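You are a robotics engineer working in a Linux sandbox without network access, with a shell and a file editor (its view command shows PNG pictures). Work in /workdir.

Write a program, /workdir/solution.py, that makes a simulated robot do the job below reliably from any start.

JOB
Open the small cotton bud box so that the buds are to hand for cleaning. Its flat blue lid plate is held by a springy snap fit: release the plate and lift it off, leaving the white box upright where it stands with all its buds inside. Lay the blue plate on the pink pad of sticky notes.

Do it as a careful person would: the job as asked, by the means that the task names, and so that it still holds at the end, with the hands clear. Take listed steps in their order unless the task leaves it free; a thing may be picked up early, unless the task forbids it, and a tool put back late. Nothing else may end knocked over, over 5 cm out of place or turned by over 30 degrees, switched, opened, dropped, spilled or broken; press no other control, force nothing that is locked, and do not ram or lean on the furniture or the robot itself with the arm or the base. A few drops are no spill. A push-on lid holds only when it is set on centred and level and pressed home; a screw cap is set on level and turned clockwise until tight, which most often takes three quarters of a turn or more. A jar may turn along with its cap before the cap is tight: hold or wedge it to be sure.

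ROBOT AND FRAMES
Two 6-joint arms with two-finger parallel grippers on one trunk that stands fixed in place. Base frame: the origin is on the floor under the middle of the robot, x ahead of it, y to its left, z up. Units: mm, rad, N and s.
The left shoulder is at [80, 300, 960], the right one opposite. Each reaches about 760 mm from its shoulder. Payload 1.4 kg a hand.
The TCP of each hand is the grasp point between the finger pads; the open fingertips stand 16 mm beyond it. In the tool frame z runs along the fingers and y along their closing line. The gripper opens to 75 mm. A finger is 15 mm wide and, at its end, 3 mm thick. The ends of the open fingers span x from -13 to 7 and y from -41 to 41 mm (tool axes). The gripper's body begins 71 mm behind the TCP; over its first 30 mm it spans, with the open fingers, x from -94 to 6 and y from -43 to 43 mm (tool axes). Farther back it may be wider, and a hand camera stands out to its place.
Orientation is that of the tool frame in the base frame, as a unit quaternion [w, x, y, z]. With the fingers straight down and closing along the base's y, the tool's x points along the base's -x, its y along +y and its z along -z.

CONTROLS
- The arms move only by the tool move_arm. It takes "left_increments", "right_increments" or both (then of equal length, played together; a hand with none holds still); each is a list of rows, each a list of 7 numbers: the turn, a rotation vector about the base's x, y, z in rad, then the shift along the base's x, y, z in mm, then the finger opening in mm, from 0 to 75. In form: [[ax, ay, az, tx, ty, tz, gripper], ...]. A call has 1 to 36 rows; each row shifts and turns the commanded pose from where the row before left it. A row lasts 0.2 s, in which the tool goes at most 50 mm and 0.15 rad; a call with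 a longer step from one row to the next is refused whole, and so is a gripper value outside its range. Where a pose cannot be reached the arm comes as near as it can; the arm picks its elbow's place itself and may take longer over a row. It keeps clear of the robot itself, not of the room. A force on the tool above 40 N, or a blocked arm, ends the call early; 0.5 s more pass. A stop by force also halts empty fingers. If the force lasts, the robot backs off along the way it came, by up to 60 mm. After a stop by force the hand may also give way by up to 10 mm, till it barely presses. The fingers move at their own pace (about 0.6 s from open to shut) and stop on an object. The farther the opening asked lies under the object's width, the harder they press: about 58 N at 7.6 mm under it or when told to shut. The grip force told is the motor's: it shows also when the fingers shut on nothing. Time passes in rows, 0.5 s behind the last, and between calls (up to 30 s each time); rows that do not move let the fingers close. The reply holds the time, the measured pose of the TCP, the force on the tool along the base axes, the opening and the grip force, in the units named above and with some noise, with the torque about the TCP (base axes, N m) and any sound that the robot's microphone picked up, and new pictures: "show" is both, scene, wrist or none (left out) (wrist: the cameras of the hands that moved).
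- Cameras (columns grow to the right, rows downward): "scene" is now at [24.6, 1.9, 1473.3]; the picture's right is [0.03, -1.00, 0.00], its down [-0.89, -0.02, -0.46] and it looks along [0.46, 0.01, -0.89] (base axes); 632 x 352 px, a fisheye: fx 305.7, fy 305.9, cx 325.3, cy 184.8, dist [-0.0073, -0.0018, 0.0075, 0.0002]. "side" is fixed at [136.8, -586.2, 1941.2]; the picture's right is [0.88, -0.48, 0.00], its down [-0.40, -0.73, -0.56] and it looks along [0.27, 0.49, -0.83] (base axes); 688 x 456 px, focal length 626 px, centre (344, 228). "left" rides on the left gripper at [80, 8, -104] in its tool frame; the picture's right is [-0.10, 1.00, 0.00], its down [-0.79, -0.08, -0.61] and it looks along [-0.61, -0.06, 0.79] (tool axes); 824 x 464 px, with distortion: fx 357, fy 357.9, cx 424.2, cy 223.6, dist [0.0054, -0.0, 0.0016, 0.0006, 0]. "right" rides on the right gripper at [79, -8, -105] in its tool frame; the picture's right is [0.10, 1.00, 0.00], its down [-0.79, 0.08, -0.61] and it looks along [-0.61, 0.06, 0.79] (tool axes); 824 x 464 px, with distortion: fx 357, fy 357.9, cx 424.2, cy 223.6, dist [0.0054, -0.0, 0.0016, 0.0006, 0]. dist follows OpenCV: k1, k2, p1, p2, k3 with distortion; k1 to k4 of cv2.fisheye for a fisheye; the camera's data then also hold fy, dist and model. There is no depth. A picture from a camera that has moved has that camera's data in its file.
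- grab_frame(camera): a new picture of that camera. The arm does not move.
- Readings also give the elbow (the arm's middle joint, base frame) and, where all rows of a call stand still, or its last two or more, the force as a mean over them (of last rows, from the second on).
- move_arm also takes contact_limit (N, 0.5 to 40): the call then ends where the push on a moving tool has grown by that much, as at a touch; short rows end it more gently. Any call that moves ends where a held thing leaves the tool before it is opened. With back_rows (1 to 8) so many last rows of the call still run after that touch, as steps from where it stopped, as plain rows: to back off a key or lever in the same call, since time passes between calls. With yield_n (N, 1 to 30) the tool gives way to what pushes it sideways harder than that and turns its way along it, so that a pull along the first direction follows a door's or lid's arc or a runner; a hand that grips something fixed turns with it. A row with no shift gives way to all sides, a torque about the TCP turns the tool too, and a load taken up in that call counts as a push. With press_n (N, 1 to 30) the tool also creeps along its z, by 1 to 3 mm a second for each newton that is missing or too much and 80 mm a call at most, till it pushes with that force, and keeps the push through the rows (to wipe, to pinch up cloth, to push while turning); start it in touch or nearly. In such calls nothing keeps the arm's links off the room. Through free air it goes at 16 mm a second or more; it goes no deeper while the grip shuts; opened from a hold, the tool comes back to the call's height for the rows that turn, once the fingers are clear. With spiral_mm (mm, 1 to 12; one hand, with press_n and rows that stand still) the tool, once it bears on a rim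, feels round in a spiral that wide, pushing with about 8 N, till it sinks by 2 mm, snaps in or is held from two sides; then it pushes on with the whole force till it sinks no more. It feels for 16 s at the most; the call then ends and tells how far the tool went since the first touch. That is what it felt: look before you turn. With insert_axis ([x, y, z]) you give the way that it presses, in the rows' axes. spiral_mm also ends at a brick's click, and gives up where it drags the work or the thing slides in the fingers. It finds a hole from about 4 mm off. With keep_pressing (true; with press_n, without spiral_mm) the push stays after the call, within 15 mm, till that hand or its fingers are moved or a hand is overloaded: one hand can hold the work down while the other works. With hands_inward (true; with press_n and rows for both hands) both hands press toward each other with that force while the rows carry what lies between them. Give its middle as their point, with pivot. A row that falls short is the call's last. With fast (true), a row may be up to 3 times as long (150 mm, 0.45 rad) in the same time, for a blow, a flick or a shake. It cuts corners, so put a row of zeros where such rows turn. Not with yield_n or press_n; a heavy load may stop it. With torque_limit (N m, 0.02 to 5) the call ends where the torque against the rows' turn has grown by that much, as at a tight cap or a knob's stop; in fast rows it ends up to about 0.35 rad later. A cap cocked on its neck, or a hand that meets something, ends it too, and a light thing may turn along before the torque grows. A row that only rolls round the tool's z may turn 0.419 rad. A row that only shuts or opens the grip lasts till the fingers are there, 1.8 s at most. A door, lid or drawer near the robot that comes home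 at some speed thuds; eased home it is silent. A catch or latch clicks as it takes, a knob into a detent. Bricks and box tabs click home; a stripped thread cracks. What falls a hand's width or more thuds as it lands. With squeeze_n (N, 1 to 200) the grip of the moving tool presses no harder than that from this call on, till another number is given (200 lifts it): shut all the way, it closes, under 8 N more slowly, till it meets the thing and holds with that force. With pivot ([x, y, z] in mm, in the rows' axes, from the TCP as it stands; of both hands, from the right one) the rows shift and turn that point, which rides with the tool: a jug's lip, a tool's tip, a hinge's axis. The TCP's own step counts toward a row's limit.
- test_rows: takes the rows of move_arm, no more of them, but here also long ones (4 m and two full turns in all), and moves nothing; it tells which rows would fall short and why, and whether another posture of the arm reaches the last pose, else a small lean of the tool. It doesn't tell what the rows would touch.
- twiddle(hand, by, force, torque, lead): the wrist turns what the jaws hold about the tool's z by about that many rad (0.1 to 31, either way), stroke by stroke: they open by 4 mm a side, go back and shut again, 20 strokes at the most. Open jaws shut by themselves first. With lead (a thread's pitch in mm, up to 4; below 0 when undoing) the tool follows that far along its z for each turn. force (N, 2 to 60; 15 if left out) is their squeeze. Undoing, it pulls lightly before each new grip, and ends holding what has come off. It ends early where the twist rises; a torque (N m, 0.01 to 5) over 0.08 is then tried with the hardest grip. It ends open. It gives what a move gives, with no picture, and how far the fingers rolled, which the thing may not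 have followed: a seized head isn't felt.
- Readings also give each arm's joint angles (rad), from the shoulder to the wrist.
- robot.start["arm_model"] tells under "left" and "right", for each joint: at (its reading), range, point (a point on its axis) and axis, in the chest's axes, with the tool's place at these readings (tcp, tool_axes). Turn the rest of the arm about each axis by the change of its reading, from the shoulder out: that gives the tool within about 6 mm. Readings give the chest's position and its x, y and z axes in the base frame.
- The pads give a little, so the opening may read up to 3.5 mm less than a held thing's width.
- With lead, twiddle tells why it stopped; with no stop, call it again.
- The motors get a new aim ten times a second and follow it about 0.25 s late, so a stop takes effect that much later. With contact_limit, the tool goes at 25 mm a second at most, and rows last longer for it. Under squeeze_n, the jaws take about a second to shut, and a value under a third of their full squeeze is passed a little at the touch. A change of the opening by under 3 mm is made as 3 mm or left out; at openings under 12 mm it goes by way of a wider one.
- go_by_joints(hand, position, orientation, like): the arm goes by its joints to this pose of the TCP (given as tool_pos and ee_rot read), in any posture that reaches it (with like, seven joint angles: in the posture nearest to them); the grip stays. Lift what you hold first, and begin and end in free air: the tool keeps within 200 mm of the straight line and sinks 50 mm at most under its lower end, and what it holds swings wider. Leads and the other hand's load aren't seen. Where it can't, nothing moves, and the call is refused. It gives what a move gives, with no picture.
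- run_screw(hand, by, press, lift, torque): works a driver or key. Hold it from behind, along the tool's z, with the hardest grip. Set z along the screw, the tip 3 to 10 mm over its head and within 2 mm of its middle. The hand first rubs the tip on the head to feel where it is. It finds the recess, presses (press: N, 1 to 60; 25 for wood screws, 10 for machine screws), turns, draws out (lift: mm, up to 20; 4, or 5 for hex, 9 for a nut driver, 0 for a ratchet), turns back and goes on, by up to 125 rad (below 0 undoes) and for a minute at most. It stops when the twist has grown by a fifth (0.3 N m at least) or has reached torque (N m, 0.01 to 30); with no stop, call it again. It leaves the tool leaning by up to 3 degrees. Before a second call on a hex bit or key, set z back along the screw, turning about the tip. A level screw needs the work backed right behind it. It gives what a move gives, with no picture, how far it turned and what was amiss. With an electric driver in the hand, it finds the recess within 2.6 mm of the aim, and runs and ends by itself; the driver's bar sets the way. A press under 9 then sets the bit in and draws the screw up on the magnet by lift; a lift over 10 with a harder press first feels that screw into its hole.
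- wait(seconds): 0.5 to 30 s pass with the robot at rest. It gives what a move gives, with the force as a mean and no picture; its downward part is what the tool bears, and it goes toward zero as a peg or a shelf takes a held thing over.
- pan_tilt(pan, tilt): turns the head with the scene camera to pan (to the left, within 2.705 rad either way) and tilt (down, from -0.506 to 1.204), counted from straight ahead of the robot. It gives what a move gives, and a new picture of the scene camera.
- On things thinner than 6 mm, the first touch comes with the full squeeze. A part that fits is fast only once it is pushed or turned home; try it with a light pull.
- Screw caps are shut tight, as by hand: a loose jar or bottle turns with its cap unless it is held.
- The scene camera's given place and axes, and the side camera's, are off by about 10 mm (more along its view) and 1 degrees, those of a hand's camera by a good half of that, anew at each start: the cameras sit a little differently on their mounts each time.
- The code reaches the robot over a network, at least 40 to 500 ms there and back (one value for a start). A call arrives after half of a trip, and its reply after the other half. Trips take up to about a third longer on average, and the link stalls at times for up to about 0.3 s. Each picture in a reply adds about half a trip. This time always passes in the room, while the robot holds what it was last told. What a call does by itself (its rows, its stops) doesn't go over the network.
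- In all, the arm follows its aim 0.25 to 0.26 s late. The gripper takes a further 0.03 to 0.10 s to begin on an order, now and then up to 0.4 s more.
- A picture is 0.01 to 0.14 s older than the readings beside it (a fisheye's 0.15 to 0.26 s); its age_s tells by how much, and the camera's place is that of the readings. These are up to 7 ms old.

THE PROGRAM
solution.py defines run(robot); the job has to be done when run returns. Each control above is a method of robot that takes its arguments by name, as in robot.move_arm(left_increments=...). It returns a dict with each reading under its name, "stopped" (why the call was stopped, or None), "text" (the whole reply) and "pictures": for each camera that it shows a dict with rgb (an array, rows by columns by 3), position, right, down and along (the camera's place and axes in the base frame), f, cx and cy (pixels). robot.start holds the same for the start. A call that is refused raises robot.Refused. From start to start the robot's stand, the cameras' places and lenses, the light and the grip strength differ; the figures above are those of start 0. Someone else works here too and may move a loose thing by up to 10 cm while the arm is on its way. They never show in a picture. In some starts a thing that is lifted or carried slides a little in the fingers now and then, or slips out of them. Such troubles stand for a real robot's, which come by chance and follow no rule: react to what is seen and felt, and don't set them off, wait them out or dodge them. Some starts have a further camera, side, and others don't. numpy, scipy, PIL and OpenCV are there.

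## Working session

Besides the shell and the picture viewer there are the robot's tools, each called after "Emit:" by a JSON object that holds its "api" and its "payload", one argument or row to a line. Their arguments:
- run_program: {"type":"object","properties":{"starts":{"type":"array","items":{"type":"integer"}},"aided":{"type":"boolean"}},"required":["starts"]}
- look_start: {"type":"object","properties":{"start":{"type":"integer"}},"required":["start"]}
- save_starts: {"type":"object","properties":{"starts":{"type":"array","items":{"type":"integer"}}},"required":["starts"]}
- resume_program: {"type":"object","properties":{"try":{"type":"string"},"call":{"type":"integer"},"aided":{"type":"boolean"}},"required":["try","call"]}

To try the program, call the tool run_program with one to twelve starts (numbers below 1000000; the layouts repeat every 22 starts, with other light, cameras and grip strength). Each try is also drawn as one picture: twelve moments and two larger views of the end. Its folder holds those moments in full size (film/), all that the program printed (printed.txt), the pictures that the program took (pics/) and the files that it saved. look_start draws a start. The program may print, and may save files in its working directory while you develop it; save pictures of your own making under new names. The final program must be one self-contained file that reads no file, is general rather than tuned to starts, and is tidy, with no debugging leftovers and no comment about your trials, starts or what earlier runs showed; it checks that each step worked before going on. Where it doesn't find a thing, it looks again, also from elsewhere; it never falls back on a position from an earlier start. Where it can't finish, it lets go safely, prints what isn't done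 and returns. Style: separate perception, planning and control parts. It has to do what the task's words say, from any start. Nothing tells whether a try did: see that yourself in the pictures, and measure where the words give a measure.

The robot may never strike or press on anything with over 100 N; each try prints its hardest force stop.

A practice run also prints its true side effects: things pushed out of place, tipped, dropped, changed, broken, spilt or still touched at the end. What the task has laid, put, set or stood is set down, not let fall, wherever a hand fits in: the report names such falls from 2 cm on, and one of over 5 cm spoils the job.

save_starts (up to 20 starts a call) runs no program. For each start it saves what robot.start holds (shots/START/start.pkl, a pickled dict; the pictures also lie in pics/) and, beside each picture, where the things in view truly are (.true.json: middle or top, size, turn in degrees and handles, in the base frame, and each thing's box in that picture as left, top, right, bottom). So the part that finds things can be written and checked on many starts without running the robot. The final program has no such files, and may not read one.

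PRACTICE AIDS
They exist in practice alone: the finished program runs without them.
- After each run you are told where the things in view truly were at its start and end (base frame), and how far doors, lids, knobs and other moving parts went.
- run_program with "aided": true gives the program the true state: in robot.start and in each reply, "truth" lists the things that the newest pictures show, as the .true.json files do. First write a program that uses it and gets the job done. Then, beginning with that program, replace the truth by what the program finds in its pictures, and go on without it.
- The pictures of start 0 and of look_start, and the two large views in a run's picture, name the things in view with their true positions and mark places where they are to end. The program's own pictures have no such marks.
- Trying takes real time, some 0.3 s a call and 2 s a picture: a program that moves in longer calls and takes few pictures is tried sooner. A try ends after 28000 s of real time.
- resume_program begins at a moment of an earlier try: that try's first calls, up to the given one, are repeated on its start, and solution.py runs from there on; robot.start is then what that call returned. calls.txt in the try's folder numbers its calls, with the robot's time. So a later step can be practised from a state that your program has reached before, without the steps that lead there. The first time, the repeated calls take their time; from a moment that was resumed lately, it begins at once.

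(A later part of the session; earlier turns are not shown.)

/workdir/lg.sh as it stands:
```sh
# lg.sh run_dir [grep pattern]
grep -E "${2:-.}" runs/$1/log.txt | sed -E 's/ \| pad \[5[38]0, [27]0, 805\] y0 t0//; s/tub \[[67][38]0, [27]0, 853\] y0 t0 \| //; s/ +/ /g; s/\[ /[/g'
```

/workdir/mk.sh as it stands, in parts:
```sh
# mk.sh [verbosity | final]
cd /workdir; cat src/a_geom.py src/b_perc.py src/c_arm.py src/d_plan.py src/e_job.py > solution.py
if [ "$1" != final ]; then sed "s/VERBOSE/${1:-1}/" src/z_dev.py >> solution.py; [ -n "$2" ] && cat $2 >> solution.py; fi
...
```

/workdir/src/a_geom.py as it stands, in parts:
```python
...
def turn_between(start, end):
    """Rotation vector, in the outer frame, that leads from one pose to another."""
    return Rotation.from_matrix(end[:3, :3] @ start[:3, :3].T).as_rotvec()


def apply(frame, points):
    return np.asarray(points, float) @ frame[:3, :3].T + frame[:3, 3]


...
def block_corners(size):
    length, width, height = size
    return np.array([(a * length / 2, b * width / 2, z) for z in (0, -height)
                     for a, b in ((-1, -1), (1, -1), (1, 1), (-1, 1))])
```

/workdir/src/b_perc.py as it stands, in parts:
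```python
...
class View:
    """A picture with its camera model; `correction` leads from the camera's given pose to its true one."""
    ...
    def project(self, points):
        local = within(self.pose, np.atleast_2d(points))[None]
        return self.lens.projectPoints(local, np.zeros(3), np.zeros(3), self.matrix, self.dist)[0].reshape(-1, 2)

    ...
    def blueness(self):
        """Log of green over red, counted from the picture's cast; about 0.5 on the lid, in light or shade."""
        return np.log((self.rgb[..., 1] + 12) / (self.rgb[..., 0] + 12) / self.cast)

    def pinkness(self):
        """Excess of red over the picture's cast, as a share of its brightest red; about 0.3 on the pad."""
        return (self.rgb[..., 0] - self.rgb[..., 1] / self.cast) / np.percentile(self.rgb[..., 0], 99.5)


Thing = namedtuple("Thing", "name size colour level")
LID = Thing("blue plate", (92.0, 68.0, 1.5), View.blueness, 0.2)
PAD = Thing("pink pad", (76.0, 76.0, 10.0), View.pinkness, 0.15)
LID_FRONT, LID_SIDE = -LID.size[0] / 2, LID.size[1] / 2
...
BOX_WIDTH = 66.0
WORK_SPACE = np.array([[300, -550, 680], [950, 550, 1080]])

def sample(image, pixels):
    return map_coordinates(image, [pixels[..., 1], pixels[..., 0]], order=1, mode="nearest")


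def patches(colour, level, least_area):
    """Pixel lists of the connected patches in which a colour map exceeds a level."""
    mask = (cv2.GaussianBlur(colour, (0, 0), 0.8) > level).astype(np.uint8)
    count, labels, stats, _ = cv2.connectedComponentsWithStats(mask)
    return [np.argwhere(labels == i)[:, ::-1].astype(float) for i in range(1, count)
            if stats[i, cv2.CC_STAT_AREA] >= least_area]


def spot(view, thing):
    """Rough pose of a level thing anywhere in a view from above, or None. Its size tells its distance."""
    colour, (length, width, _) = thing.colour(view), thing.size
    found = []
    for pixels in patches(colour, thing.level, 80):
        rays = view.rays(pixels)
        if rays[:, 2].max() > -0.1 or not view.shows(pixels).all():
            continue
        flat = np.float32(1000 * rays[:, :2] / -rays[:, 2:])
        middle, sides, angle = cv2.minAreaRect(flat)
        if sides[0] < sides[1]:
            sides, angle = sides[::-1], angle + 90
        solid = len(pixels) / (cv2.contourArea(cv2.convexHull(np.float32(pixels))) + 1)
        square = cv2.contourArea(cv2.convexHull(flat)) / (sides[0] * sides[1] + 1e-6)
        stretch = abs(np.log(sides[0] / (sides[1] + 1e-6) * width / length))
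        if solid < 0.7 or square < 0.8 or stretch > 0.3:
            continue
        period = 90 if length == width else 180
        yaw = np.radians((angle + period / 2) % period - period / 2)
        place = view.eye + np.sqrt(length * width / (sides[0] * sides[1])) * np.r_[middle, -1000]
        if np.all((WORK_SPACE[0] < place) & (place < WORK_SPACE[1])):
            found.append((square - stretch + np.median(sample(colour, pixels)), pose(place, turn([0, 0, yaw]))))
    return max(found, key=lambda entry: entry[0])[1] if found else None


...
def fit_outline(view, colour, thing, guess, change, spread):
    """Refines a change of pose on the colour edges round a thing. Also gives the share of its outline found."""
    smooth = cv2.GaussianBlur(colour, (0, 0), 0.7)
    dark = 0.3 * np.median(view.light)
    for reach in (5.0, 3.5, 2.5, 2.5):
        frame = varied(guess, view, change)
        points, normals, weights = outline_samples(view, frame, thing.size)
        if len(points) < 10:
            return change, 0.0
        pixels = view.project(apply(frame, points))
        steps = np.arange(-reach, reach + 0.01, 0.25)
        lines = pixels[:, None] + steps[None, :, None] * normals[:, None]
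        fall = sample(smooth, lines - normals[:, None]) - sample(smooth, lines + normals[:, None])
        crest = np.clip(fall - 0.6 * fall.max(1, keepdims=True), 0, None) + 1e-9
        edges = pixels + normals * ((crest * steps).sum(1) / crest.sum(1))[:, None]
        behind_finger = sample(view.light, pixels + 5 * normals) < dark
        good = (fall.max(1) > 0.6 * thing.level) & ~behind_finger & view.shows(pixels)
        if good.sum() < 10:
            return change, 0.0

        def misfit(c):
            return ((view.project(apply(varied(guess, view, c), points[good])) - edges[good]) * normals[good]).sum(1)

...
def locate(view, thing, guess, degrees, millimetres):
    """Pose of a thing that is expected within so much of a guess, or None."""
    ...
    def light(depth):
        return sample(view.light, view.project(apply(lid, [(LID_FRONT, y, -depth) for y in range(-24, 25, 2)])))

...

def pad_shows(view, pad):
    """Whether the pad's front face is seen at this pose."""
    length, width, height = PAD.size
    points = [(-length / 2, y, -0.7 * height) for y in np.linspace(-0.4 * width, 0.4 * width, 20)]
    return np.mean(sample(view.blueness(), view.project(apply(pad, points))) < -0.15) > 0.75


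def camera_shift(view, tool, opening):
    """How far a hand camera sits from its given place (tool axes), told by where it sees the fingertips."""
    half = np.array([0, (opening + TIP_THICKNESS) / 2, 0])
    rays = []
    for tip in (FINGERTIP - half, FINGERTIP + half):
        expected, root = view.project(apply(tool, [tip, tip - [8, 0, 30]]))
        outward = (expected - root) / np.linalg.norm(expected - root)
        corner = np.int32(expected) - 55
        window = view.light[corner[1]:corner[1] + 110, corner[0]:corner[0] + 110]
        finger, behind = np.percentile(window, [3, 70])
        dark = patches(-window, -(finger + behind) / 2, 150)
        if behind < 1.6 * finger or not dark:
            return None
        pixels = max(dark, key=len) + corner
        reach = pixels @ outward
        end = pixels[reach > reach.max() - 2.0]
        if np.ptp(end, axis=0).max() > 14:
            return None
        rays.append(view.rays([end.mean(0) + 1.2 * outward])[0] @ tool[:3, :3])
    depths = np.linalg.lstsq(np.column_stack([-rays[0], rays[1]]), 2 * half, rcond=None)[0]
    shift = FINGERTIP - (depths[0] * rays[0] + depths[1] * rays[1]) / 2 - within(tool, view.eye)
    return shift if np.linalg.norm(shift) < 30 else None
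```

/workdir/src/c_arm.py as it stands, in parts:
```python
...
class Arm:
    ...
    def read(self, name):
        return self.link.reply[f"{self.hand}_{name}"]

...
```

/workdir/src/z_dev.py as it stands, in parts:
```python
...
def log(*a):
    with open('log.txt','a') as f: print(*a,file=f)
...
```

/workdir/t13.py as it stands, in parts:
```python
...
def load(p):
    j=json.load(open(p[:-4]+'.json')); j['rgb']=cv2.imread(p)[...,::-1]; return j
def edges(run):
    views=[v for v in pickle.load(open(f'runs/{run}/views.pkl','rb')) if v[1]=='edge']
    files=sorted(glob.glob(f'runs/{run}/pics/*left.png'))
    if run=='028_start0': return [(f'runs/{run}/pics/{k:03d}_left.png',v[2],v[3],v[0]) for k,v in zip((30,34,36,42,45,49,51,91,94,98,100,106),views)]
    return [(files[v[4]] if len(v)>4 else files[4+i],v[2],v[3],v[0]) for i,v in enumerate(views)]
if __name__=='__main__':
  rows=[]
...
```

```bash
cd /workdir; for s in 4 5; do echo ---- $s; sh lg.sh 029_start$s 'edge|grip|heard|== (lay|brace|ease)|!!|plug|padfront|angles' | grep -v -E 'withdraw|grip left 75.0 .* 10[0-9][0-9]' | cut -c1-150; done
```

```text
---- 4
 grip right 0 -> 0.0 g44.5 #17 t17 tip [574.1 -224.6 1064.2] box [730, 20, 921] y0 t0 | lid [730, 20, 932] y0 t0
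 pry angles [2. 46. 74.]
 pry angles [2. 46. 74.]
 edge #29 t32 moved [-9. 4.9 7.1] roll 1.4 tip [-65.6 -3.9 -3.7] [9.9 -0.3 -1.6]
 edge #32 t36 moved [-0.1 0.8 0.3] roll 1.4 tip [-53.4 -1.3 -23.5] [9.2 0. -0.1]
 edge #35 t40 moved [-0.3 0.1 0.1] roll 1.4 tip [-50.4 -0.1 -22. ] [9.5 -0. 0.1]
 edge #37 t42 moved [0.3 0.5 -0.1] roll 1.3 tip [-42. -1.4 -23.3] [9.5 0.1 0.2]
 grip left 58.0 -> 65.6 g14.4 #38 t44 tip [684.6 17.5 931. ] box [731, 18, 921] y0 t0 | lid [731, 18, 932] y0 t0
 grip left 55.0 -> 65.0 g54.8 #40 t46 tip [684.8 17.3 930.9] box [732, 18, 921] y0 t0 | lid [732, 18, 932] y0 t0
 edge #42 t46 moved [4.6 -2.5 2.3] roll 1.4 tip [-45.9 0.6 -25.4] [9.3 -0.3 -0. ]
== grip_walls #42 t46 box [732, 18, 921] y0 t0 | lid [732, 18, 932] y0 t0
== brace #49 t56 box [732, 19, 921] y0 t0 | lid [732, 19, 932] y0 t0
 grip right 5 -> 6.0 g0.1 #51 t57 tip [734.5 -10.3 925.6] box [732, 20, 921] y1 t0 | lid [732, 20, 932] y1 t0
 grip right 9 -> 10.0 g0.1 #53 t59 tip [736.1 -12.2 928.2] box [732, 20, 921] y1 t0 | lid [732, 20, 932] y1 t0
 grip right 13 -> 12.8 g0.1 #55 t61 tip [737. -13.5 927.9] box [732, 20, 921] y1 t0 | lid [732, 20, 932] y1 t0
 heard: pop
 grip right 17 -> 16.8 g0.0 #57 t62 tip [737. -13.5 930.1] box [732, 19, 921] y1 t1 | lid [732, 19, 935] y1 t3
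 grip right 21 -> 20.8 g0.0 #59 t63 tip [737.1 -13.4 932.2] box [732, 19, 921] y0 t1 | lid [732, 20, 937] y2 t6
 grip right 25 -> 24.8 g0.1 #61 t64 tip [736.9 -13.4 934. ] box [732, 19, 921] y0 t1 | lid [732, 19, 938] y1 t11
== ease #65 t69 box [732, 18, 921] y0 t1 | lid [732, 19, 938] y1 t11
 grip left 75.0 -> 75.0 g0.0 #68 t70 tip [683.5 14. 931.5] box [732, 18, 921] y0 t0 | lid [732, 19, 938] y1 t12
 edge #73 t74 moved [-0.9 -0.5 3.9] roll -10.6 tip [-68.2 -3.4 16. ] [16.2 3.5 12.9]
 edge #76 t79 moved [-1. 3.3 0.8] roll -10.4 tip [-41.1 -4.8 4.7] [15.6 -0. -0.5]
 edge #79 t83 moved [-0.1 0.5 -0.2] roll -10.2 tip [-40.4 -1.7 8.7] [15.5 -0.3 -0.6]
 edge #82 t87 moved [-0.3 0. -0. ] roll -10.3 tip [-39.9 -1.1 3.9] [15.6 -0.5 -0.4]
 edge #85 t91 moved [-0.5 0.6 0.1] roll -10.4 tip [-40.7 1.7 3.5] [15.6 -0.2 -0.2]
 edge #88 t95 moved [0.2 0.5 0.2] roll -10.2 tip [-40.7 -2.7 5.5] [15.5 -0.4 -0.4]
 !! take_from_box: the fingers cannot be centred on the plate
 grip left 75.0 -> 75.0 g0.0 #92 t103 tip [688. 19.1 966.2] box [731, 19, 921] y0 t0 | lid [731, 19, 933] y0 t0
 edge #107 t120 moved [-2.5 5.2 4.5] roll 1.1 tip [-66.1 -5. 19.6] [16.7 -0.4 -0.8]
 edge #110 t124 moved [-0.5 1.2 0.7] roll 1.1 tip [-39.3 -1.2 6.2] [15.5 0.2 -0.3]
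 edge #113 t128 moved [0.1 -0.1 -0.1] roll 1.1 tip [-41.1 -2.1 4.6] [15.5 0.2 -0.1]
 edge #116 t132 moved [-0.4 0. -0.3] roll 1.2 tip [-39. 0.7 7.5] [15.4 0.1 -0.3]
 edge #119 t136 moved [0.3 -0.3 0.3] roll 1.2 tip [-42. 0.1 5.5] [15.3 0. -0.2]
 grip left 58.0 -> 67.6 g8.9 #121 t140 tip [698.2 17.3 948.4] box [731, 18, 921] y0 t0 | lid [731, 18, 933] y1 t0
 edge #124 t142 moved [-0.6 -0.2 -0.3] roll 1.5 tip [-30.2 0.5 -5.5] [15.4 0. -0.5]
 plug True 0.37 0.34 0.33 0.31 0.35 0.41 0.47 0.44 0.45
 grip left 75.0 -> 74.6 g0.0 #149 t171 tip [548.8 3.4 822.9] box [731, 19, 921] y0 t0 | lid [585, 14, 812] y0 t0 | pad [582, 21, 805] y-2 t0
== lay #151 t173 box [731, 19, 921] y0 t0 | lid [584, 14, 812] y1 t0 | pad [582, 22, 805] y-2 t0
 padfront True 0.55 0.01 -0.25 -0.27 -0.29 -0.28 -0.12 -0.07 -0.00
 grip left 75.0 -> 74.6 g0.0 #157 t176 tip [497.6 8.1 900.3] box [731, 19, 921] y0 t0 | lid [584, 14, 812] y1 t0 | pad [582, 22, 805] y-2 t0
---- 5
 grip right 0 -> 0.0 g43.5 #17 t20 tip [574. -225.9 1064.4] box [680, 20, 921] y0 t0 | lid [680, 20, 932] y0 t0
 pry angles [2. 54. 78.]
 pry angles [2. 54. 78.]
 edge #29 t36 moved [-2.8 0.5 1.8] roll 0.3 tip [-69.9 -0.5 -0.9] [10.1 0. -0.4]
 edge #32 t40 moved [-0.5 -0.6 -0.5] roll 0.3 tip [-50.4 1.4 -19. ] [8.5 -0.1 -0.1]
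 edge #35 t44 moved [-0.1 -0.1 0.6] roll 0.2 tip [-51.2 0.1 -23. ] [8.9 0. 0.1]
 edge #37 t46 moved [0.1 0. 0.1] roll 0.2 tip [-42.4 0.1 -23.2] [8.9 0.1 0. ]
 heard: pop
 grip left 58.0 -> 65.5 g15.1 #38 t49 tip [642.4 20. 914.1] box [680, 20, 921] y0 t0 | lid [680, 20, 932] y0 t0
 grip left 55.0 -> 65.2 g54.1 #40 t51 tip [642.4 19.9 914.1] box [680, 20, 921] y0 t0 | lid [680, 19, 932] y0 t0
 edge #42 t51 moved [2.6 -0.6 1.5] roll 0.5 tip [-44.1 0.6 -24.6] [8.7 0.1 -0.1]
== grip_walls #42 t51 box [680, 20, 921] y0 t0 | lid [680, 19, 932] y0 t0
 heard: snap
 grip left 75.0 -> 75.0 g0.0 #44 t54 tip [642.3 19.3 914.7] box [680, 20, 921] y0 t0 | lid [681, 19, 931] y0 t0
 edge #49 t58 moved [-1.6 0.9 -1.3] roll 0.0 tip [-64.5 0.2 26.1] [16. 0.3 0.5]
 edge #52 t62 moved [0. -0.1 -0.3] roll 0.2 tip [-40.3 0.1 7.7] [15.4 -0.2 -0.5]
 edge #55 t67 moved [-0.1 0.1 -0.2] roll 0.2 tip [-40.9 -0.9 7.2] [15.4 -0.2 -0.2]
 grip left 58.0 -> 67.5 g14.5 #57 t71 tip [657.1 18.4 931.5] box [682, 18, 921] y-1 t0 | lid [682, 18, 931] y-1 t0
 !! take_from_box: the plate has snapped in again
 grip left 75.0 -> 75.0 g0.0 #62 t80 tip [657.9 18.8 931.9] box [682, 18, 921] y-1 t0 | lid [682, 18, 931] y-1 t0
 grip right 0 -> 0.0 g43.4 #75 t95 tip [574. -227. 1070.] box [681, 19, 921] y-2 t0 | lid [682, 18, 931] y-2 t0
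 pry angles [2. 54. 78.]
 pry angles [2. 54. 78.]
 edge #87 t111 moved [-3.4 0.5 1.7] roll 0.2 tip [-67.9 -0.8 1.3] [9.8 0. 0.1]
 edge #90 t115 moved [0.3 -0.4 0.3] roll 0.1 tip [-50.6 -1.2 -21. ] [9.2 -0.4 -0.2]
 edge #93 t120 moved [-0.6 -0.1 -0.3] roll 0.2 tip [-51.3 0.4 -20.8] [8.7 -0.5 -0.3]
 edge #95 t122 moved [0.5 0.2 0.2] roll 0.1 tip [-42.1 -0.1 -23.1] [8.5 -0.2 -0.3]
 grip left 58.0 -> 65.5 g14.7 #96 t124 tip [644.1 19.6 914. ] box [682, 18, 921] y-2 t0 | lid [682, 18, 931] y-2 t0
 grip left 55.0 -> 65.2 g54.2 #98 t126 tip [644.2 19.7 914. ] box [682, 18, 921] y-2 t0 | lid [683, 18, 931] y-2 t0
 edge #100 t126 moved [2.9 -0.7 1.8] roll 0.3 tip [-44.7 0.5 -24.8] [8.7 -0.3 -0.4]
== grip_walls #100 t126 box [682, 18, 921] y-2 t0 | lid [683, 18, 931] y-2 t0
== brace #107 t137 box [683, 18, 921] y-2 t0 | lid [683, 18, 932] y-2 t0
 grip right 5 -> 6.1 g0.1 #109 t139 tip [685.3 -12.5 926. ] box [683, 19, 921] y-2 t1 | lid [683, 19, 932] y-2 t1
 grip right 9 -> 9.9 g0.0 #111 t140 tip [685.3 -12.7 924.4] box [683, 19, 921] y-2 t1 | lid [683, 19, 932] y-2 t1
 grip right 13 -> 12.3 g0.1 #113 t142 tip [685. -12.5 925.6] box [683, 19, 921] y-1 t1 | lid [683, 19, 932] y-2 t0
 heard: pop
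 grip right 17 -> 17.3 g0.1 #115 t144 tip [684.1 -10.8 928.9] box [682, 19, 922] y-2 t1 | lid [683, 20, 936] y-1 t4
 grip right 21 -> 21.1 g0.0 #117 t145 tip [683.7 -10.4 930.7] box [682, 19, 922] y-2 t1 | lid [683, 20, 938] y-1 t7
 grip right 25 -> 25.1 g0.1 #119 t147 tip [683.6 -10.4 932.5] box [682, 19, 922] y-2 t1 | lid [683, 20, 939] y-2 t12
== ease #123 t152 box [683, 19, 922] y-2 t1 | lid [683, 21, 940] y-2 t13
 grip left 75.0 -> 75.0 g0.0 #126 t154 tip [643.5 17.2 914.8] box [683, 19, 921] y-2 t0 | lid [684, 21, 939] y-2 t14
 edge #131 t158 moved [-1.3 4.2 6.4] roll -14.0 tip [-64.6 -10.7 18. ] [15.4 3.6 14.8]
 edge #134 t164 moved [0.1 0.5 -0.6] roll -13.7 tip [-40.9 -1.3 8.8] [15.5 0.1 -0.6]
 edge #137 t168 moved [0.1 0.4 -0.1] roll -13.6 tip [-41. -0.9 5.4] [15.7 -0. -0.3]
 grip left 58.0 -> 67.8 g9.8 #139 t173 tip [661.4 20.5 941.6] box [685, 19, 921] y0 t0 | lid [686, 20, 941] y-1 t13
 edge #142 t175 moved [1. -2. 1.2] roll -12.7 tip [-27.5 -0.1 -4.4] [15.1 -0.6 -1.5]
 plug True 0.38 0.36 0.37 0.47 0.54 0.55 0.58 0.58 0.60
 grip left 75.0 -> 74.7 g0.0 #160 t206 tip [503.2 17.2 812.8] box [685, 19, 921] y0 t0 | lid [531, 21, 812] y0 t0 | pad [530, 21, 805] y0 t0
== lay #162 t208 box [685, 19, 921] y0 t0 | lid [531, 21, 812] y0 t0 | pad [530, 21, 805] y0 t0
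 padfront True 0.59 0.57 0.16 -0.27 -0.28 -0.30 -0.31 -0.13 -0.10
 grip left 75.0 -> 74.7 g0.1 #168 t212 tip [457. 16.7 893.8] box [685, 19, 921] y0 t0 | lid [531, 21, 812] y0 t0 | pad [530, 21, 805] y0 t0
```

```bash
cd /workdir; cat > t16.py <<'EOF'
from t13 import *
def views(run,lo=0,hi=9999,kind=None):
    out=[]
    for n,k,guess,cp,i,hand in pickle.load(open(f'runs/{run}/views.pkl','rb')):
        if lo<=n<=hi and (kind is None or kind in k):
            p=sorted(glob.glob(f'runs/{run}/pics/*{hand}.png'))[i]
            v=View(load(p)); v.pose=cp; v.eye=cp[:3,3]; out.append((n,k,p,v,guess))
    return out
def tile(v,guess=None,size=None,box=(0,464,150,700),scale=0.8,title=''):
    im=np.uint8(255*(v.rgb[...,::-1]/255)**0.7).copy()
    if guess is not None: cv2.polylines(im,[np.int32(v.project(apply(guess,block_corners(size)[:4])))],True,(0,255,255),1)
    im=cv2.resize(im[::-1,::-1][box[0]:box[1],box[2]:box[3]],None,fx=scale,fy=scale,interpolation=cv2.INTER_AREA)
    cv2.putText(im,title,(4,14),0,0.5,(255,255,255)); return im
def sheet(ims,cols=4):
    ims=ims+[0*ims[0]]*(-len(ims)%cols); cv2.imwrite('m0.png',np.vstack([np.hstack(ims[i:i+cols]) for i in range(0,len(ims),cols)]))
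if __name__=='__main__':
    ims=[]
    for a in sys.argv[1:]:
        run,lo,hi=a.split(':')
        for n,k,p,v,g in views(run,int(lo),int(hi)): ims.append(tile(v,g,PAD.size if 'pad' in k else LID.size,scale=0.65,title=f'{run} #{n}'))
    sheet(ims)
EOF
python t16.py 029_start1:88:96 029_start2:86:88 029_start2:131:139
```

```text
(no output)
```

View /workdir/m0.png

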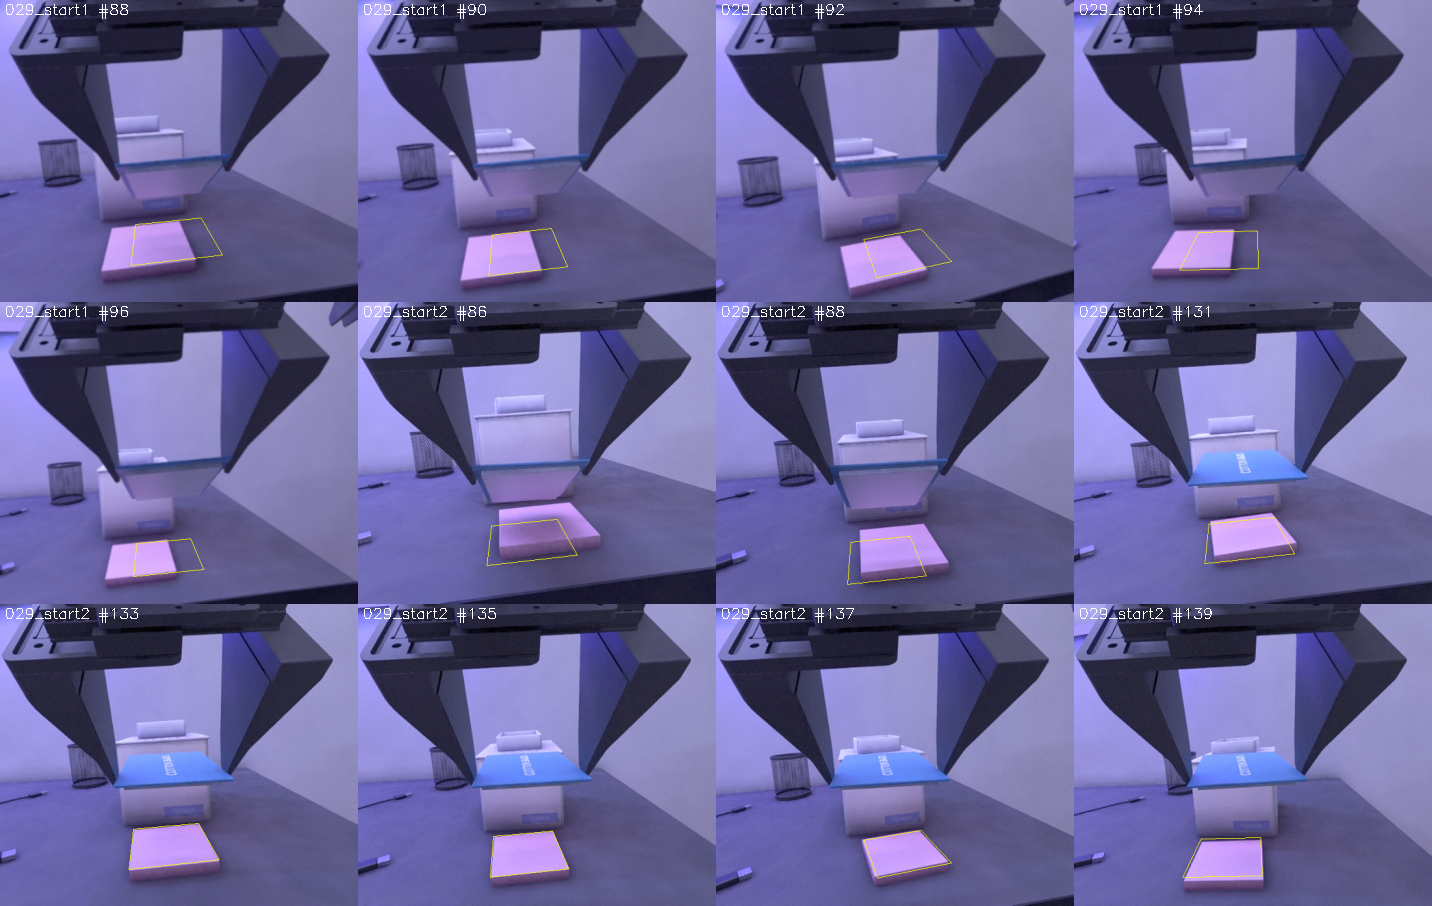

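```bash
cd /workdir; cat > t17.py <<'EOF'
from t16 import *
ims=[]
for a in sys.argv[1:]:
    run,n=a.split(':'); n=int(n)
    for n,k,p,v,g in views(run,n,n):
        box=(270,464,270,560); ims.append(tile(v,None,box=box,scale=1.2,title=f'{run} #{n}'))
        for m in (v.pinkness(),-v.blueness(),np.log((v.rgb[...,0]+12)/(v.rgb[...,2]+12))-np.median(np.log((v.rgb[...,0]+12)/(v.rgb[...,2]+12)))):
            im=cv2.cvtColor(np.uint8(np.clip(m*500+50,0,255)),8); im[(cv2.GaussianBlur(m,(0,0),0.8)>0.15)&(cv2.erode(np.uint8(cv2.GaussianBlur(m,(0,0),0.8)>0.15),np.ones((3,3)))==0)]=(0,0,255)
            ims.append(cv2.resize(im[::-1,::-1][box[0]:box[1],box[2]:box[3]],None,fx=1.2,fy=1.2))
sheet(ims)
EOF
python t17.py 029_start1:88 029_start2:86 029_start2:133 029_start0:102 029_start5:165
```

```text
(no output)
```

View /workdir/m0.png

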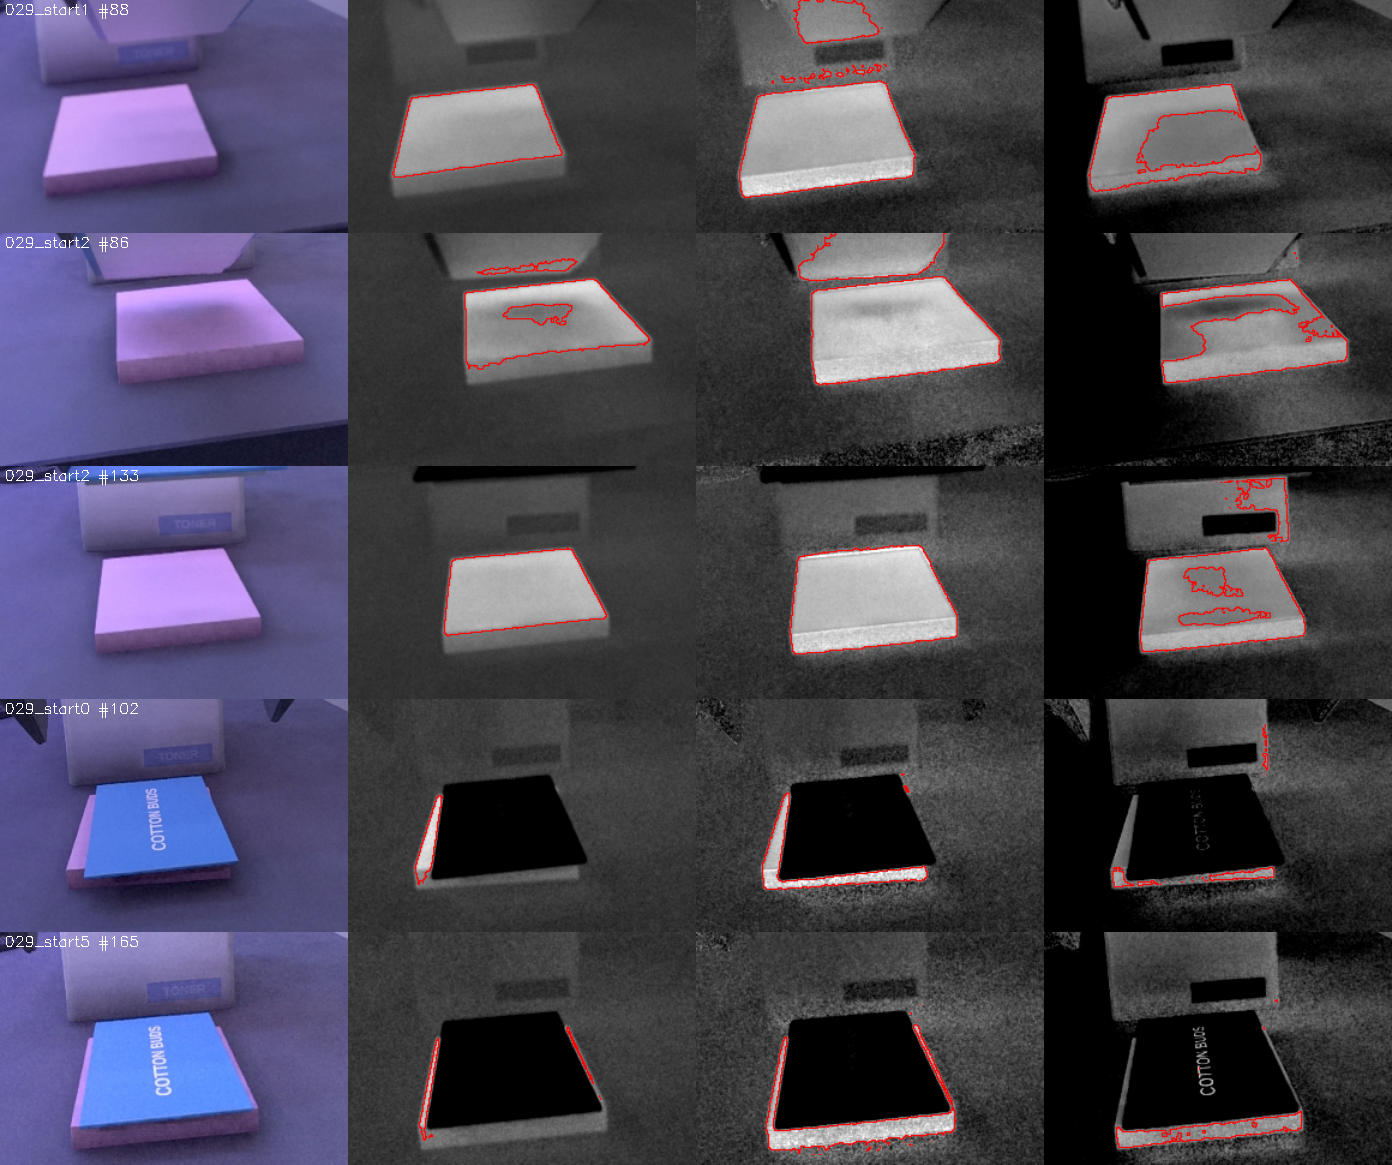

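```bash
cd /workdir; python - <<'EOF'
s=open('src/b_perc.py').read()
a=s.index('    def pinkness'); b=s.index('Thing = ')
s=s[:a]+'''    def pinkness(self):
        """The reverse; about 0.3 on the pad."""
        return -self.blueness()


'''+s[b:]
s=s.replace("View.pinkness, 0.15)","View.pinkness, 0.18)")
s=s.replace("fall = sample(smooth, lines - normals[:, None]) - sample(smooth, lines + normals[:, None])","fall = sample(smooth, lines - 1.5 * normals[:, None]) - sample(smooth, lines + 1.5 * normals[:, None])")
a=s.index('def pad_shows'); b=s.index('def camera_shift')
s=s[:a]+'''def pad_shows(view, lid):
    """Whether the pad's front face is seen right under the lid's front edge."""
    rows = [[(LID_FRONT, y, -depth) for y in range(-24, 25, 2)] for depth in range(2, 24)]
    pink = sample(view.pinkness(), view.project(apply(lid, np.concatenate(rows)))) > PAD.level
    return np.sum(pink.reshape(len(rows), -1).mean(1) > 0.8) >= 3


'''+s[b:]
open('src/b_perc.py','w').write(s)
EOF
cat > t18.py <<'EOF'
from t16 import *
for run in sorted(glob.glob('runs/029*')):
    run=run[5:]
    for n,k,p,v,g in views(run,kind='pad'):
        f=locate(v,PAD,g,(5,5,10),45)
        print(run,n,None if f is None else f'{f[:3,3]} {np.degrees(turn_between(np.eye(4),f))}')
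EOF
python t18.py
cat > t19.py <<'EOF'
from t13 import *
import collections
res=collections.Counter()
for p in sorted(glob.glob('runs/02[5-9]*/pics/*scene.png')):
    j=load(p)
    if abs(j['along'][2]+np.sin(0.85))>0.05: continue
    v=View(j); f=spot(v,PAD); l=spot(v,LID)
    key=p.split('/')[1]
    if res[key]<3: print(p[5:],None if f is None else f[:3,3],None if l is None else l[:3,3])
    res[key]+=1
EOF
python t19.py | awk 'NR%3==0'
```

```text
029_start0 87 [525.2  66.3 820.9] [-0.1  0.4  1.3]
029_start0 89 [525.1  62.2 821.1] [-0.3 -0.5  1.1]
029_start0 135 [530.9  66.4 820.7] [-0.  -0.  -3.1]
029_start0 137 [533.7  69.4 821.7] [-0.  -0.6 -3. ]
029_start1 88 [580.4  27.  807.6] [ 0.6 -0.5  2.1]
029_start1 90 [578.5  29.2 810.5] [ 0.5 -0.2  2.4]
029_start1 92 [580.8  31.2 806. ] [0.7 0.1 2.8]
029_start1 94 [580.6  28.8 811.8] [ 0.8 -1.2  1.7]
029_start1 96 [578.6  33.3 811.2] [ 0.7 -0.4  2.5]
029_start1 98 [582.5  29.3 807.4] [ 0.  -0.6  2.6]
029_start1 100 [579.6  28.8 810.5] [-0.2 -0.4  2.3]
029_start1 102 [582.8  30.9 806.2] [-0.1 -0.3  2.7]
029_start1 104 [579.4  27.2 812.8] [ 0.1 -0.9  2. ]
029_start1 106 [579.7  32.9 811.5] [-0.1 -0.7  2.5]
029_start2 86 [527.   10.  824.8] [-0.2 -0.4  0.7]
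029_start2 88 [523.9   8.2 826.7] [-0.3 -0.3  0.6]
029_start2 90 [524.2   8.  826.3] [-0.3 -0.7  0.5]
029_start2 131 [536.4   4.1 826.5] [-0.  -0.4  5.5]
029_start2 133 [537.6   3.3 826.1] [-0.1 -1.   5.2]
029_start2 135 [536.4   2.6 827.8] [-0.4 -0.6  5.2]
029_start2 137 [539.7   6.7 827.5] [-0.  -1.1  5.7]
029_start2 139 [534.8   0.4 825.6] [-0.5 -0.4  4.7]
029_start2 141 [532.8   1.5 827.6] [-0.7 -0.5  5. ]
029_start4 129 [572.9   9.3 821. ] [-0.7  0.2 -1.9]
029_start4 131 [568.4   5.3 823.5] [-0.9  0.6 -2.4]
029_start4 133 [572.5   9.1 825.1] [-0.5 -0.7 -2.4]
029_start4 135 [566.6   3.1 818.1] [-1.2  1.2 -2.3]
029_start4 137 [566.1   5.5 822.5] [-1.   0.9 -2.1]
029_start4 139 [573.6   8.4 823.4] [-0.1 -1.  -2.2]
029_start4 141 [569.7   4.5 826.1] [-0.4 -0.6 -2.4]
029_start5 150 [529.4  15.7 814.3] [-0.5  0.2 -1. ]
029_start5 152 [528.9  16.3 815.1] [-0.1 -0.6 -1. ]
025_start2/pics/001_scene.png [489.8  17.4 883.1] [694.   17.2 931.3]
025_start3/pics/002_scene.png [474.5  79.6 878.2] [677.4  86.8 923.8]
025_start5/pics/001_scene.png [499.7   4.6 891. ] [704.4   7.2 938.9]
025_start6/pics/002_scene.png [472.2  60.9 878.5] [685.4  70.2 918.5]
025_start8/pics/001_scene.png [476.6  11.4 892.8] [682.9  18.5 935.1]
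026_start0/pics/010_scene.png [462.9  70.7 923.6] [658.9  81.2 974.4]
027_start0/pics/010_scene.png [462.9  70.7 923.6] [657.8  80.5 975.8]
028_start0/pics/010_scene.png [469.4  71.5 914. ] [659.1  81.1 974.7]
028_start1/pics/010_scene.png [519.5   1.6 891.5] [737.4   3.  931.7]
028_start2/pics/010_scene.png [486.3  17.6 885.5] [688.7  18.1 933.2]
029_start0/pics/012_scene.png [458.5  69.  930.2] [658.1  80.9 975.3]
029_start1/pics/012_scene.png [505.2   1.4 910.9] [722.    2.3 945.4]
029_start2/pics/012_scene.png [485.2  17.  885.2] [670.   17.  949.8]
029_start3/pics/012_scene.png [475.1  78.1 878. ] [678.3  87.3 922.9]
029_start4/pics/012_scene.png [505.   27.1 904.4] [708.3  29.7 954.1]
029_start5/pics/012_scene.png [493.1   3.4 897.8] [691.9   5.5 949.6]
```

```bash
cd /workdir; python - <<'EOF'
s=open('src/b_perc.py').read()
s=s.replace('''def spot(view, thing):''','''def trimmed(view, pixels):
    """A patch with its blurred border redrawn half way between its own colour and that of its surroundings."""
    mask = np.zeros(view.light.shape, np.uint8)
    mask[tuple(np.int32(pixels).T[::-1])] = 1
    near, far = (cv2.dilate(mask, np.ones((size, size))) > 0 for size in (3, 7))
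    inside, outside = np.median(view.rgb[mask > 0], axis=0), np.median(view.rgb[far & ~near], axis=0)
    return np.argwhere(near & ((view.rgb - (inside + outside) / 2) @ (inside - outside) > 0))[:, ::-1].astype(float)


def spot(view, thing):''')
s=s.replace('''    for pixels in patches(colour, thing.level, 80):
        rays''','''    for patch in patches(colour, thing.level, 80):
        pixels = trimmed(view, patch)
        if len(pixels) < 60:
            continue
        rays''')
s=s.replace('''    smooth = cv2.GaussianBlur(colour, (0, 0), 0.7)
''','''    layers = [cv2.GaussianBlur(layer, (0, 0), 0.7) for layer in (colour, view.rgb[..., 0].copy(), view.rgb[..., 2].copy())]
''')
a=s.index('        fall = sample(smooth'); b=s.index('        edges = pixels')
s=s[:a]+'''        fall, red, blue = (sample(layer, lines - 1.5 * normals[:, None]) - sample(layer, lines + 1.5 * normals[:, None])
                           for layer in layers)
        strength = np.clip(fall, 0, None) ** POW * np.hypot(red, blue)
        crest = np.clip(strength - 0.6 * strength.max(1, keepdims=True), 0, None) + 1e-9
'''+s[b:]
s=s.replace("WORK_SPACE =","POW = 0.5\nWORK_SPACE =")
open('src/b_perc.py','w').write(s)
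EOF
python t19.py | awk 'NR%3==0'
cat > t18.py <<'EOF'
import t13
from t16 import *
for run in sorted(glob.glob('runs/029*')):
    run=run[5:]
    for n,k,p,v,g in views(run):
        if k=='edge' or 'right' in p: continue
        out=[]
        for P in (0.5,1,8):
            t13.POW=P
            f=locate(v,PAD if 'pad' in k else LID,g,(5,5,10),45)
            out.append(None if f is None else f'{f[:3,3]} p{np.degrees(turn_between(np.eye(4),f))[1]:.1f}')
        print(run[4:],n,k[:4],*out)
EOF
python t18.py | grep -v None
```

```text
025_start2/pics/001_scene.png [554.8  21.4 794.4] [681.8  16.9 939.4]
025_start3/pics/002_scene.png [544.2  92.9 777. ] [670.7  87.3 927.8]
025_start5/pics/001_scene.png [566.    6.3 800.9] [705.3   6.1 936. ]
025_start6/pics/002_scene.png [527.2  70.4 796.8] [663.4  68.6 935. ]
025_start8/pics/001_scene.png [540.6  14.6 802.3] [670.   18.3 944.4]
026_start0/pics/010_scene.png [521.9  82.6 841.6] [665.   81.9 968.9]
027_start0/pics/010_scene.png [521.9  82.6 841.6] [662.8  81.9 970.8]
028_start0/pics/010_scene.png [532.6  84.5 825.5] [648.   79.5 981.7]
028_start1/pics/010_scene.png [574.1   3.  822.2] [742.    1.8 925.9]
028_start2/pics/010_scene.png [549.8  22.1 797.9] [676.   17.9 942.1]
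029_start0/pics/012_scene.png [521.1  82.5 843. ] [650.6  79.8 979.3]
029_start1/pics/012_scene.png [579.1   3.9 815.1] [749.6   2.5 919.1]
029_start2/pics/012_scene.png [558.6  21.8 786.2] [685.5  17.4 934. ]
029_start3/pics/012_scene.png [537.5  91.4 788.3] [664.5  86.1 933.1]
029_start4/pics/012_scene.png [575.   31.7 812.5] [708.5  31.4 951.9]
029_start5/pics/012_scene.png [554.2   5.  816.7] [679.5   5.5 958. ]
start0 25 blue [684.   61.1 943.2] p-0.9 [685.1  61.  942.7] p-1.2 [686.7  60.9 942.1] p-1.4
start0 27 blue [683.2  68.1 943.3] p0.1 [683.4  68.1 943.2] p-0.0 [684.4  68.  942.9] p-0.1
start0 87 pink [529.1  65.9 817.9] p0.6 [528.3  66.  818.6] p0.5 [525.9  66.2 820.5] p0.4
start0 89 pink [528.5  62.2 818.8] p-0.1 [527.8  62.2 819.3] p-0.2 [525.6  62.2 820.8] p-0.4
start0 102 blue [533.9  64.3 822.7] p0.1 [533.8  64.3 822.8] p-0.1 [533.7  64.2 822.9] p-0.7
start0 123 blue [529.3  67.4 819. ] p0.9 [530.1  67.3 818.8] p1.1 [531.5  67.2 818.7] p1.6
start0 125 blue [536.2  66.6 823.2] p-0.8 [536.1  66.6 823.2] p-1.0 [535.9  66.6 823.3] p-1.4
start0 128 blue [535.   65.4 821.3] p0.5 [534.8  65.3 821.3] p0.3 [534.6  65.3 821.3] p0.1
start0 135 pink [534.7  66.4 818.3] p0.5 [533.8  66.4 818.8] p0.3 [531.4  66.4 820.4] p0.0
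start0 137 pink [537.3  69.2 819.4] p-0.3 [536.5  69.2 820. ] p-0.4 [534.2  69.4 821.5] p-0.6
start0 150 blue [538.2  68.8 822.9] p-0.1 [538.3  68.7 822.8] p-0.3 [538.3  68.7 822.8] p-0.8
start1 25 blue [738.5  30.4 919.4] p2.0 [739.5  30.4 918.9] p1.9 [741.6  30.4 918. ] p1.6
start1 27 blue [742.7  28.6 923.6] p0.6 [742.8  28.5 923.5] p0.4 [743.7  28.3 923.1] p0.2
start1 88 pink [584.2  27.3 805.3] p0.1 [583.2  27.2 805.8] p-0.1 [581.   27.  807.2] p-0.4
start1 90 pink [581.7  29.4 807.1] p-0.9 [581.2  29.3 808. ] p-0.4 [579.1  29.2 809.9] p-0.3
start1 92 pink [584.   30.2 802.8] p-0.6 [583.2  30.5 803.8] p-0.1 [581.3  31.  805.6] p0.1
start1 94 pink [584.7  30.5 808.3] p-1.8 [583.8  30.1 809.2] p-1.6 [581.4  29.1 811.2] p-1.3
start1 96 pink [583.5  33.8 807.4] p-0.9 [582.3  33.7 808.4] p-0.8 [579.5  33.4 810.5] p-0.5
start1 98 pink [586.9  29.2 804.9] p0.1 [585.7  29.2 805.5] p-0.1 [583.2  29.3 807. ] p-0.5
start1 100 pink [583.2  28.5 807. ] p-1.0 [582.4  28.6 808. ] p-0.7 [580.2  28.8 810. ] p-0.5
start1 102 pink [586.5  29.3 802.7] p-1.1 [585.3  29.9 804. ] p-0.5 [583.2  30.7 805.8] p-0.3
start1 104 pink [583.4  28.2 809.4] p-1.4 [582.7  28.  810.2] p-1.2 [580.2  27.4 812.2] p-1.0
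start1 106 pink [585.   32.8 807.5] p-1.2 [583.7  32.8 808.5] p-1.1 [580.6  32.9 810.8] p-0.8
start1 119 blue [589.8  36.5 808.6] p-0.1 [589.8  36.5 808.5] p-0.3 [589.9  36.7 808.5] p-0.9
start2 25 blue [687.2   6.7 959. ] p-3.8 [687.7   6.6 958.8] p-3.9 [689.5   6.3 958.1] p-4.0
start2 27 blue [681.2  14.7 951. ] p-0.0 [681.4  14.6 950.9] p-0.1 [682.4  14.5 950.6] p-0.2
start2 86 pink [529.2   9.7 823.5] p0.3 [528.8   9.7 823.8] p0.1 [527.3   9.9 824.6] p-0.3
start2 88 pink [527.6   7.7 824.2] p0.2 [526.8   7.8 824.8] p0.1 [524.4   8.1 826.4] p-0.1
start2 90 pink [527.6   7.8 824.2] p-0.1 [526.9   7.8 824.7] p-0.3 [524.7   8.  826. ] p-0.6
start2 103 blue [533.5   6.3 828.8] p0.1 [533.6   6.3 828.7] p-0.1 [533.6   6.3 828.6] p-0.5
start2 116 blue [531.8   6.8 827.1] p0.8 [531.9   6.8 827. ] p0.5 [532.1   6.8 827. ] p-0.2
start2 118 blue [532.5   7.1 827.2] p1.1 [532.5   7.1 827.1] p0.9 [532.8   7.1 826.9] p0.5
start2 121 blue [535.8   8.2 827.1] p0.5 [535.8   8.2 827. ] p0.3 [535.8   8.2 826.9] p0.0
start2 124 blue [535.9   8.7 827.2] p0.5 [535.9   8.7 827.1] p0.3 [536.    8.7 827.1] p-0.0
start2 131 pink [540.4   3.6 824.2] p0.2 [539.4   3.7 824.7] p0.1 [536.9   4.  826.1] p-0.2
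start2 133 pink [541.3   3.4 823.8] p-0.4 [540.5   3.4 824.3] p-0.5 [538.2   3.3 825.7] p-0.8
start2 135 pink [541.3   2.9 824.5] p-0.1 [540.    2.8 825.3] p-0.3 [537.    2.7 827.3] p-0.5
start2 137 pink [544.8   5.7 824.3] p-0.6 [543.4   6.  825.1] p-0.8 [540.4   6.6 827.1] p-1.0
start2 139 pink [538.7   1.7 822.6] p-0.3 [537.8   1.4 823.3] p-0.3 [535.5   0.6 825.1] p-0.3
start2 141 pink [538.4   1.7 824. ] p-0.2 [537.    1.6 824.9] p-0.3 [533.6   1.5 827.1] p-0.4
start3 25 blue [685.   69.8 937.7] p-0.3 [685.5  69.8 937.5] p-0.5 [687.1  69.7 936.7] p-0.8
start3 27 blue [684.6  73.  939.2] p0.3 [684.6  72.9 939. ] p0.2 [685.9  72.9 938.6] p0.0
start3 80 blue [684.7  79.8 935.9] p0.7 [685.2  79.8 935.6] p0.6 [686.8  79.8 934.9] p0.5
start3 82 blue [686.9  76.1 940.1] p-0.3 [686.9  76.  940. ] p-0.4 [687.7  75.8 939.7] p-0.4
start4 25 blue [734.6  -0.7 949.6] p-2.0 [735.4  -0.8 949.3] p-2.1 [737.1  -1.  948.6] p-2.2
start4 27 blue [733.2  11.  948.6] p-0.7 [733.6  10.9 948.5] p-0.8 [735.1  10.7 948.1] p-0.8
start4 103 blue [731.8   0.3 942.7] p0.1 [733.1   0.2 942.2] p0.0 [735.4  -0.1 941.4] p0.1
start4 105 blue [734.1   9.8 949.2] p-0.6 [735.    9.7 949. ] p-0.6 [735.6   9.6 948.9] p-0.5
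start4 129 pink [576.1   8.9 819.3] p0.8 [575.3   8.9 819.7] p0.6 [573.4   9.2 820.8] p0.3
start4 131 pink [573.    4.6 820.5] p1.1 [571.8   4.7 821.3] p0.9 [569.2   5.1 823. ] p0.6
start4 133 pink [576.6   7.6 822.8] p0.1 [575.4   8.1 823.5] p-0.2 [573.    9.  824.9] p-0.6
start4 135 pink [571.2   3.5 815.3] p1.7 [570.1   3.4 816. ] p1.5 [567.3   3.2 817.7] p1.3
start4 137 pink [570.5   4.7 819.4] p0.6 [569.4   4.9 820.3] p0.7 [566.7   5.4 822.1] p0.8
start4 139 pink [577.8   8.2 821. ] p-0.5 [576.8   8.2 821.6] p-0.6 [574.3   8.3 823. ] p-0.9
start4 141 pink [574.8   4.1 822.7] p-0.1 [573.4   4.2 823.6] p-0.3 [570.5   4.4 825.6] p-0.5
start4 154 blue [582.6  -1.4 825.4] p-0.1 [582.6  -1.4 825.4] p-0.3 [582.3  -1.6 825.4] p-0.7
start5 25 blue [686.1  15.2 935.7] p-0.1 [686.7  15.2 935.4] p-0.3 [687.9  15.  934.7] p-0.5
start5 27 blue [686.2  19.7 935.8] p0.2 [686.3  19.6 935.6] p0.1 [687.1  19.5 935.4] p-0.0
start5 83 blue [687.4  13.3 933.9] p0.2 [687.9  13.3 933.6] p0.0 [689.   13.1 933.1] p-0.1
start5 85 blue [687.9  17.7 935.2] p-0.1 [688.2  17.7 935.1] p-0.1 [688.8  17.6 935. ] p-0.0
start5 150 pink [531.7  15.7 812.4] p0.4 [531.2  15.7 812.8] p0.4 [529.6  15.7 814. ] p0.1
start5 152 pink [531.8  16.2 813.2] p-0.2 [531.2  16.2 813.6] p-0.3 [529.4  16.3 814.8] p-0.6
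start5 165 blue [535.2  16.6 816.6] p-0.0 [535.4  16.6 816.5] p-0.3 [535.7  16.5 816.5] p-0.9
```

```bash
cd /workdir; sed -i 's/np.clip(fall, 0, None) \*\* POW \* np.hypot(red, blue)/np.sqrt(np.clip(fall, 0, None)) * np.hypot(red, blue)/; /^POW = /d' src/b_perc.py; python t16.py 029_start0:115:128 029_start2:114:124
```

```text
(no output)
```

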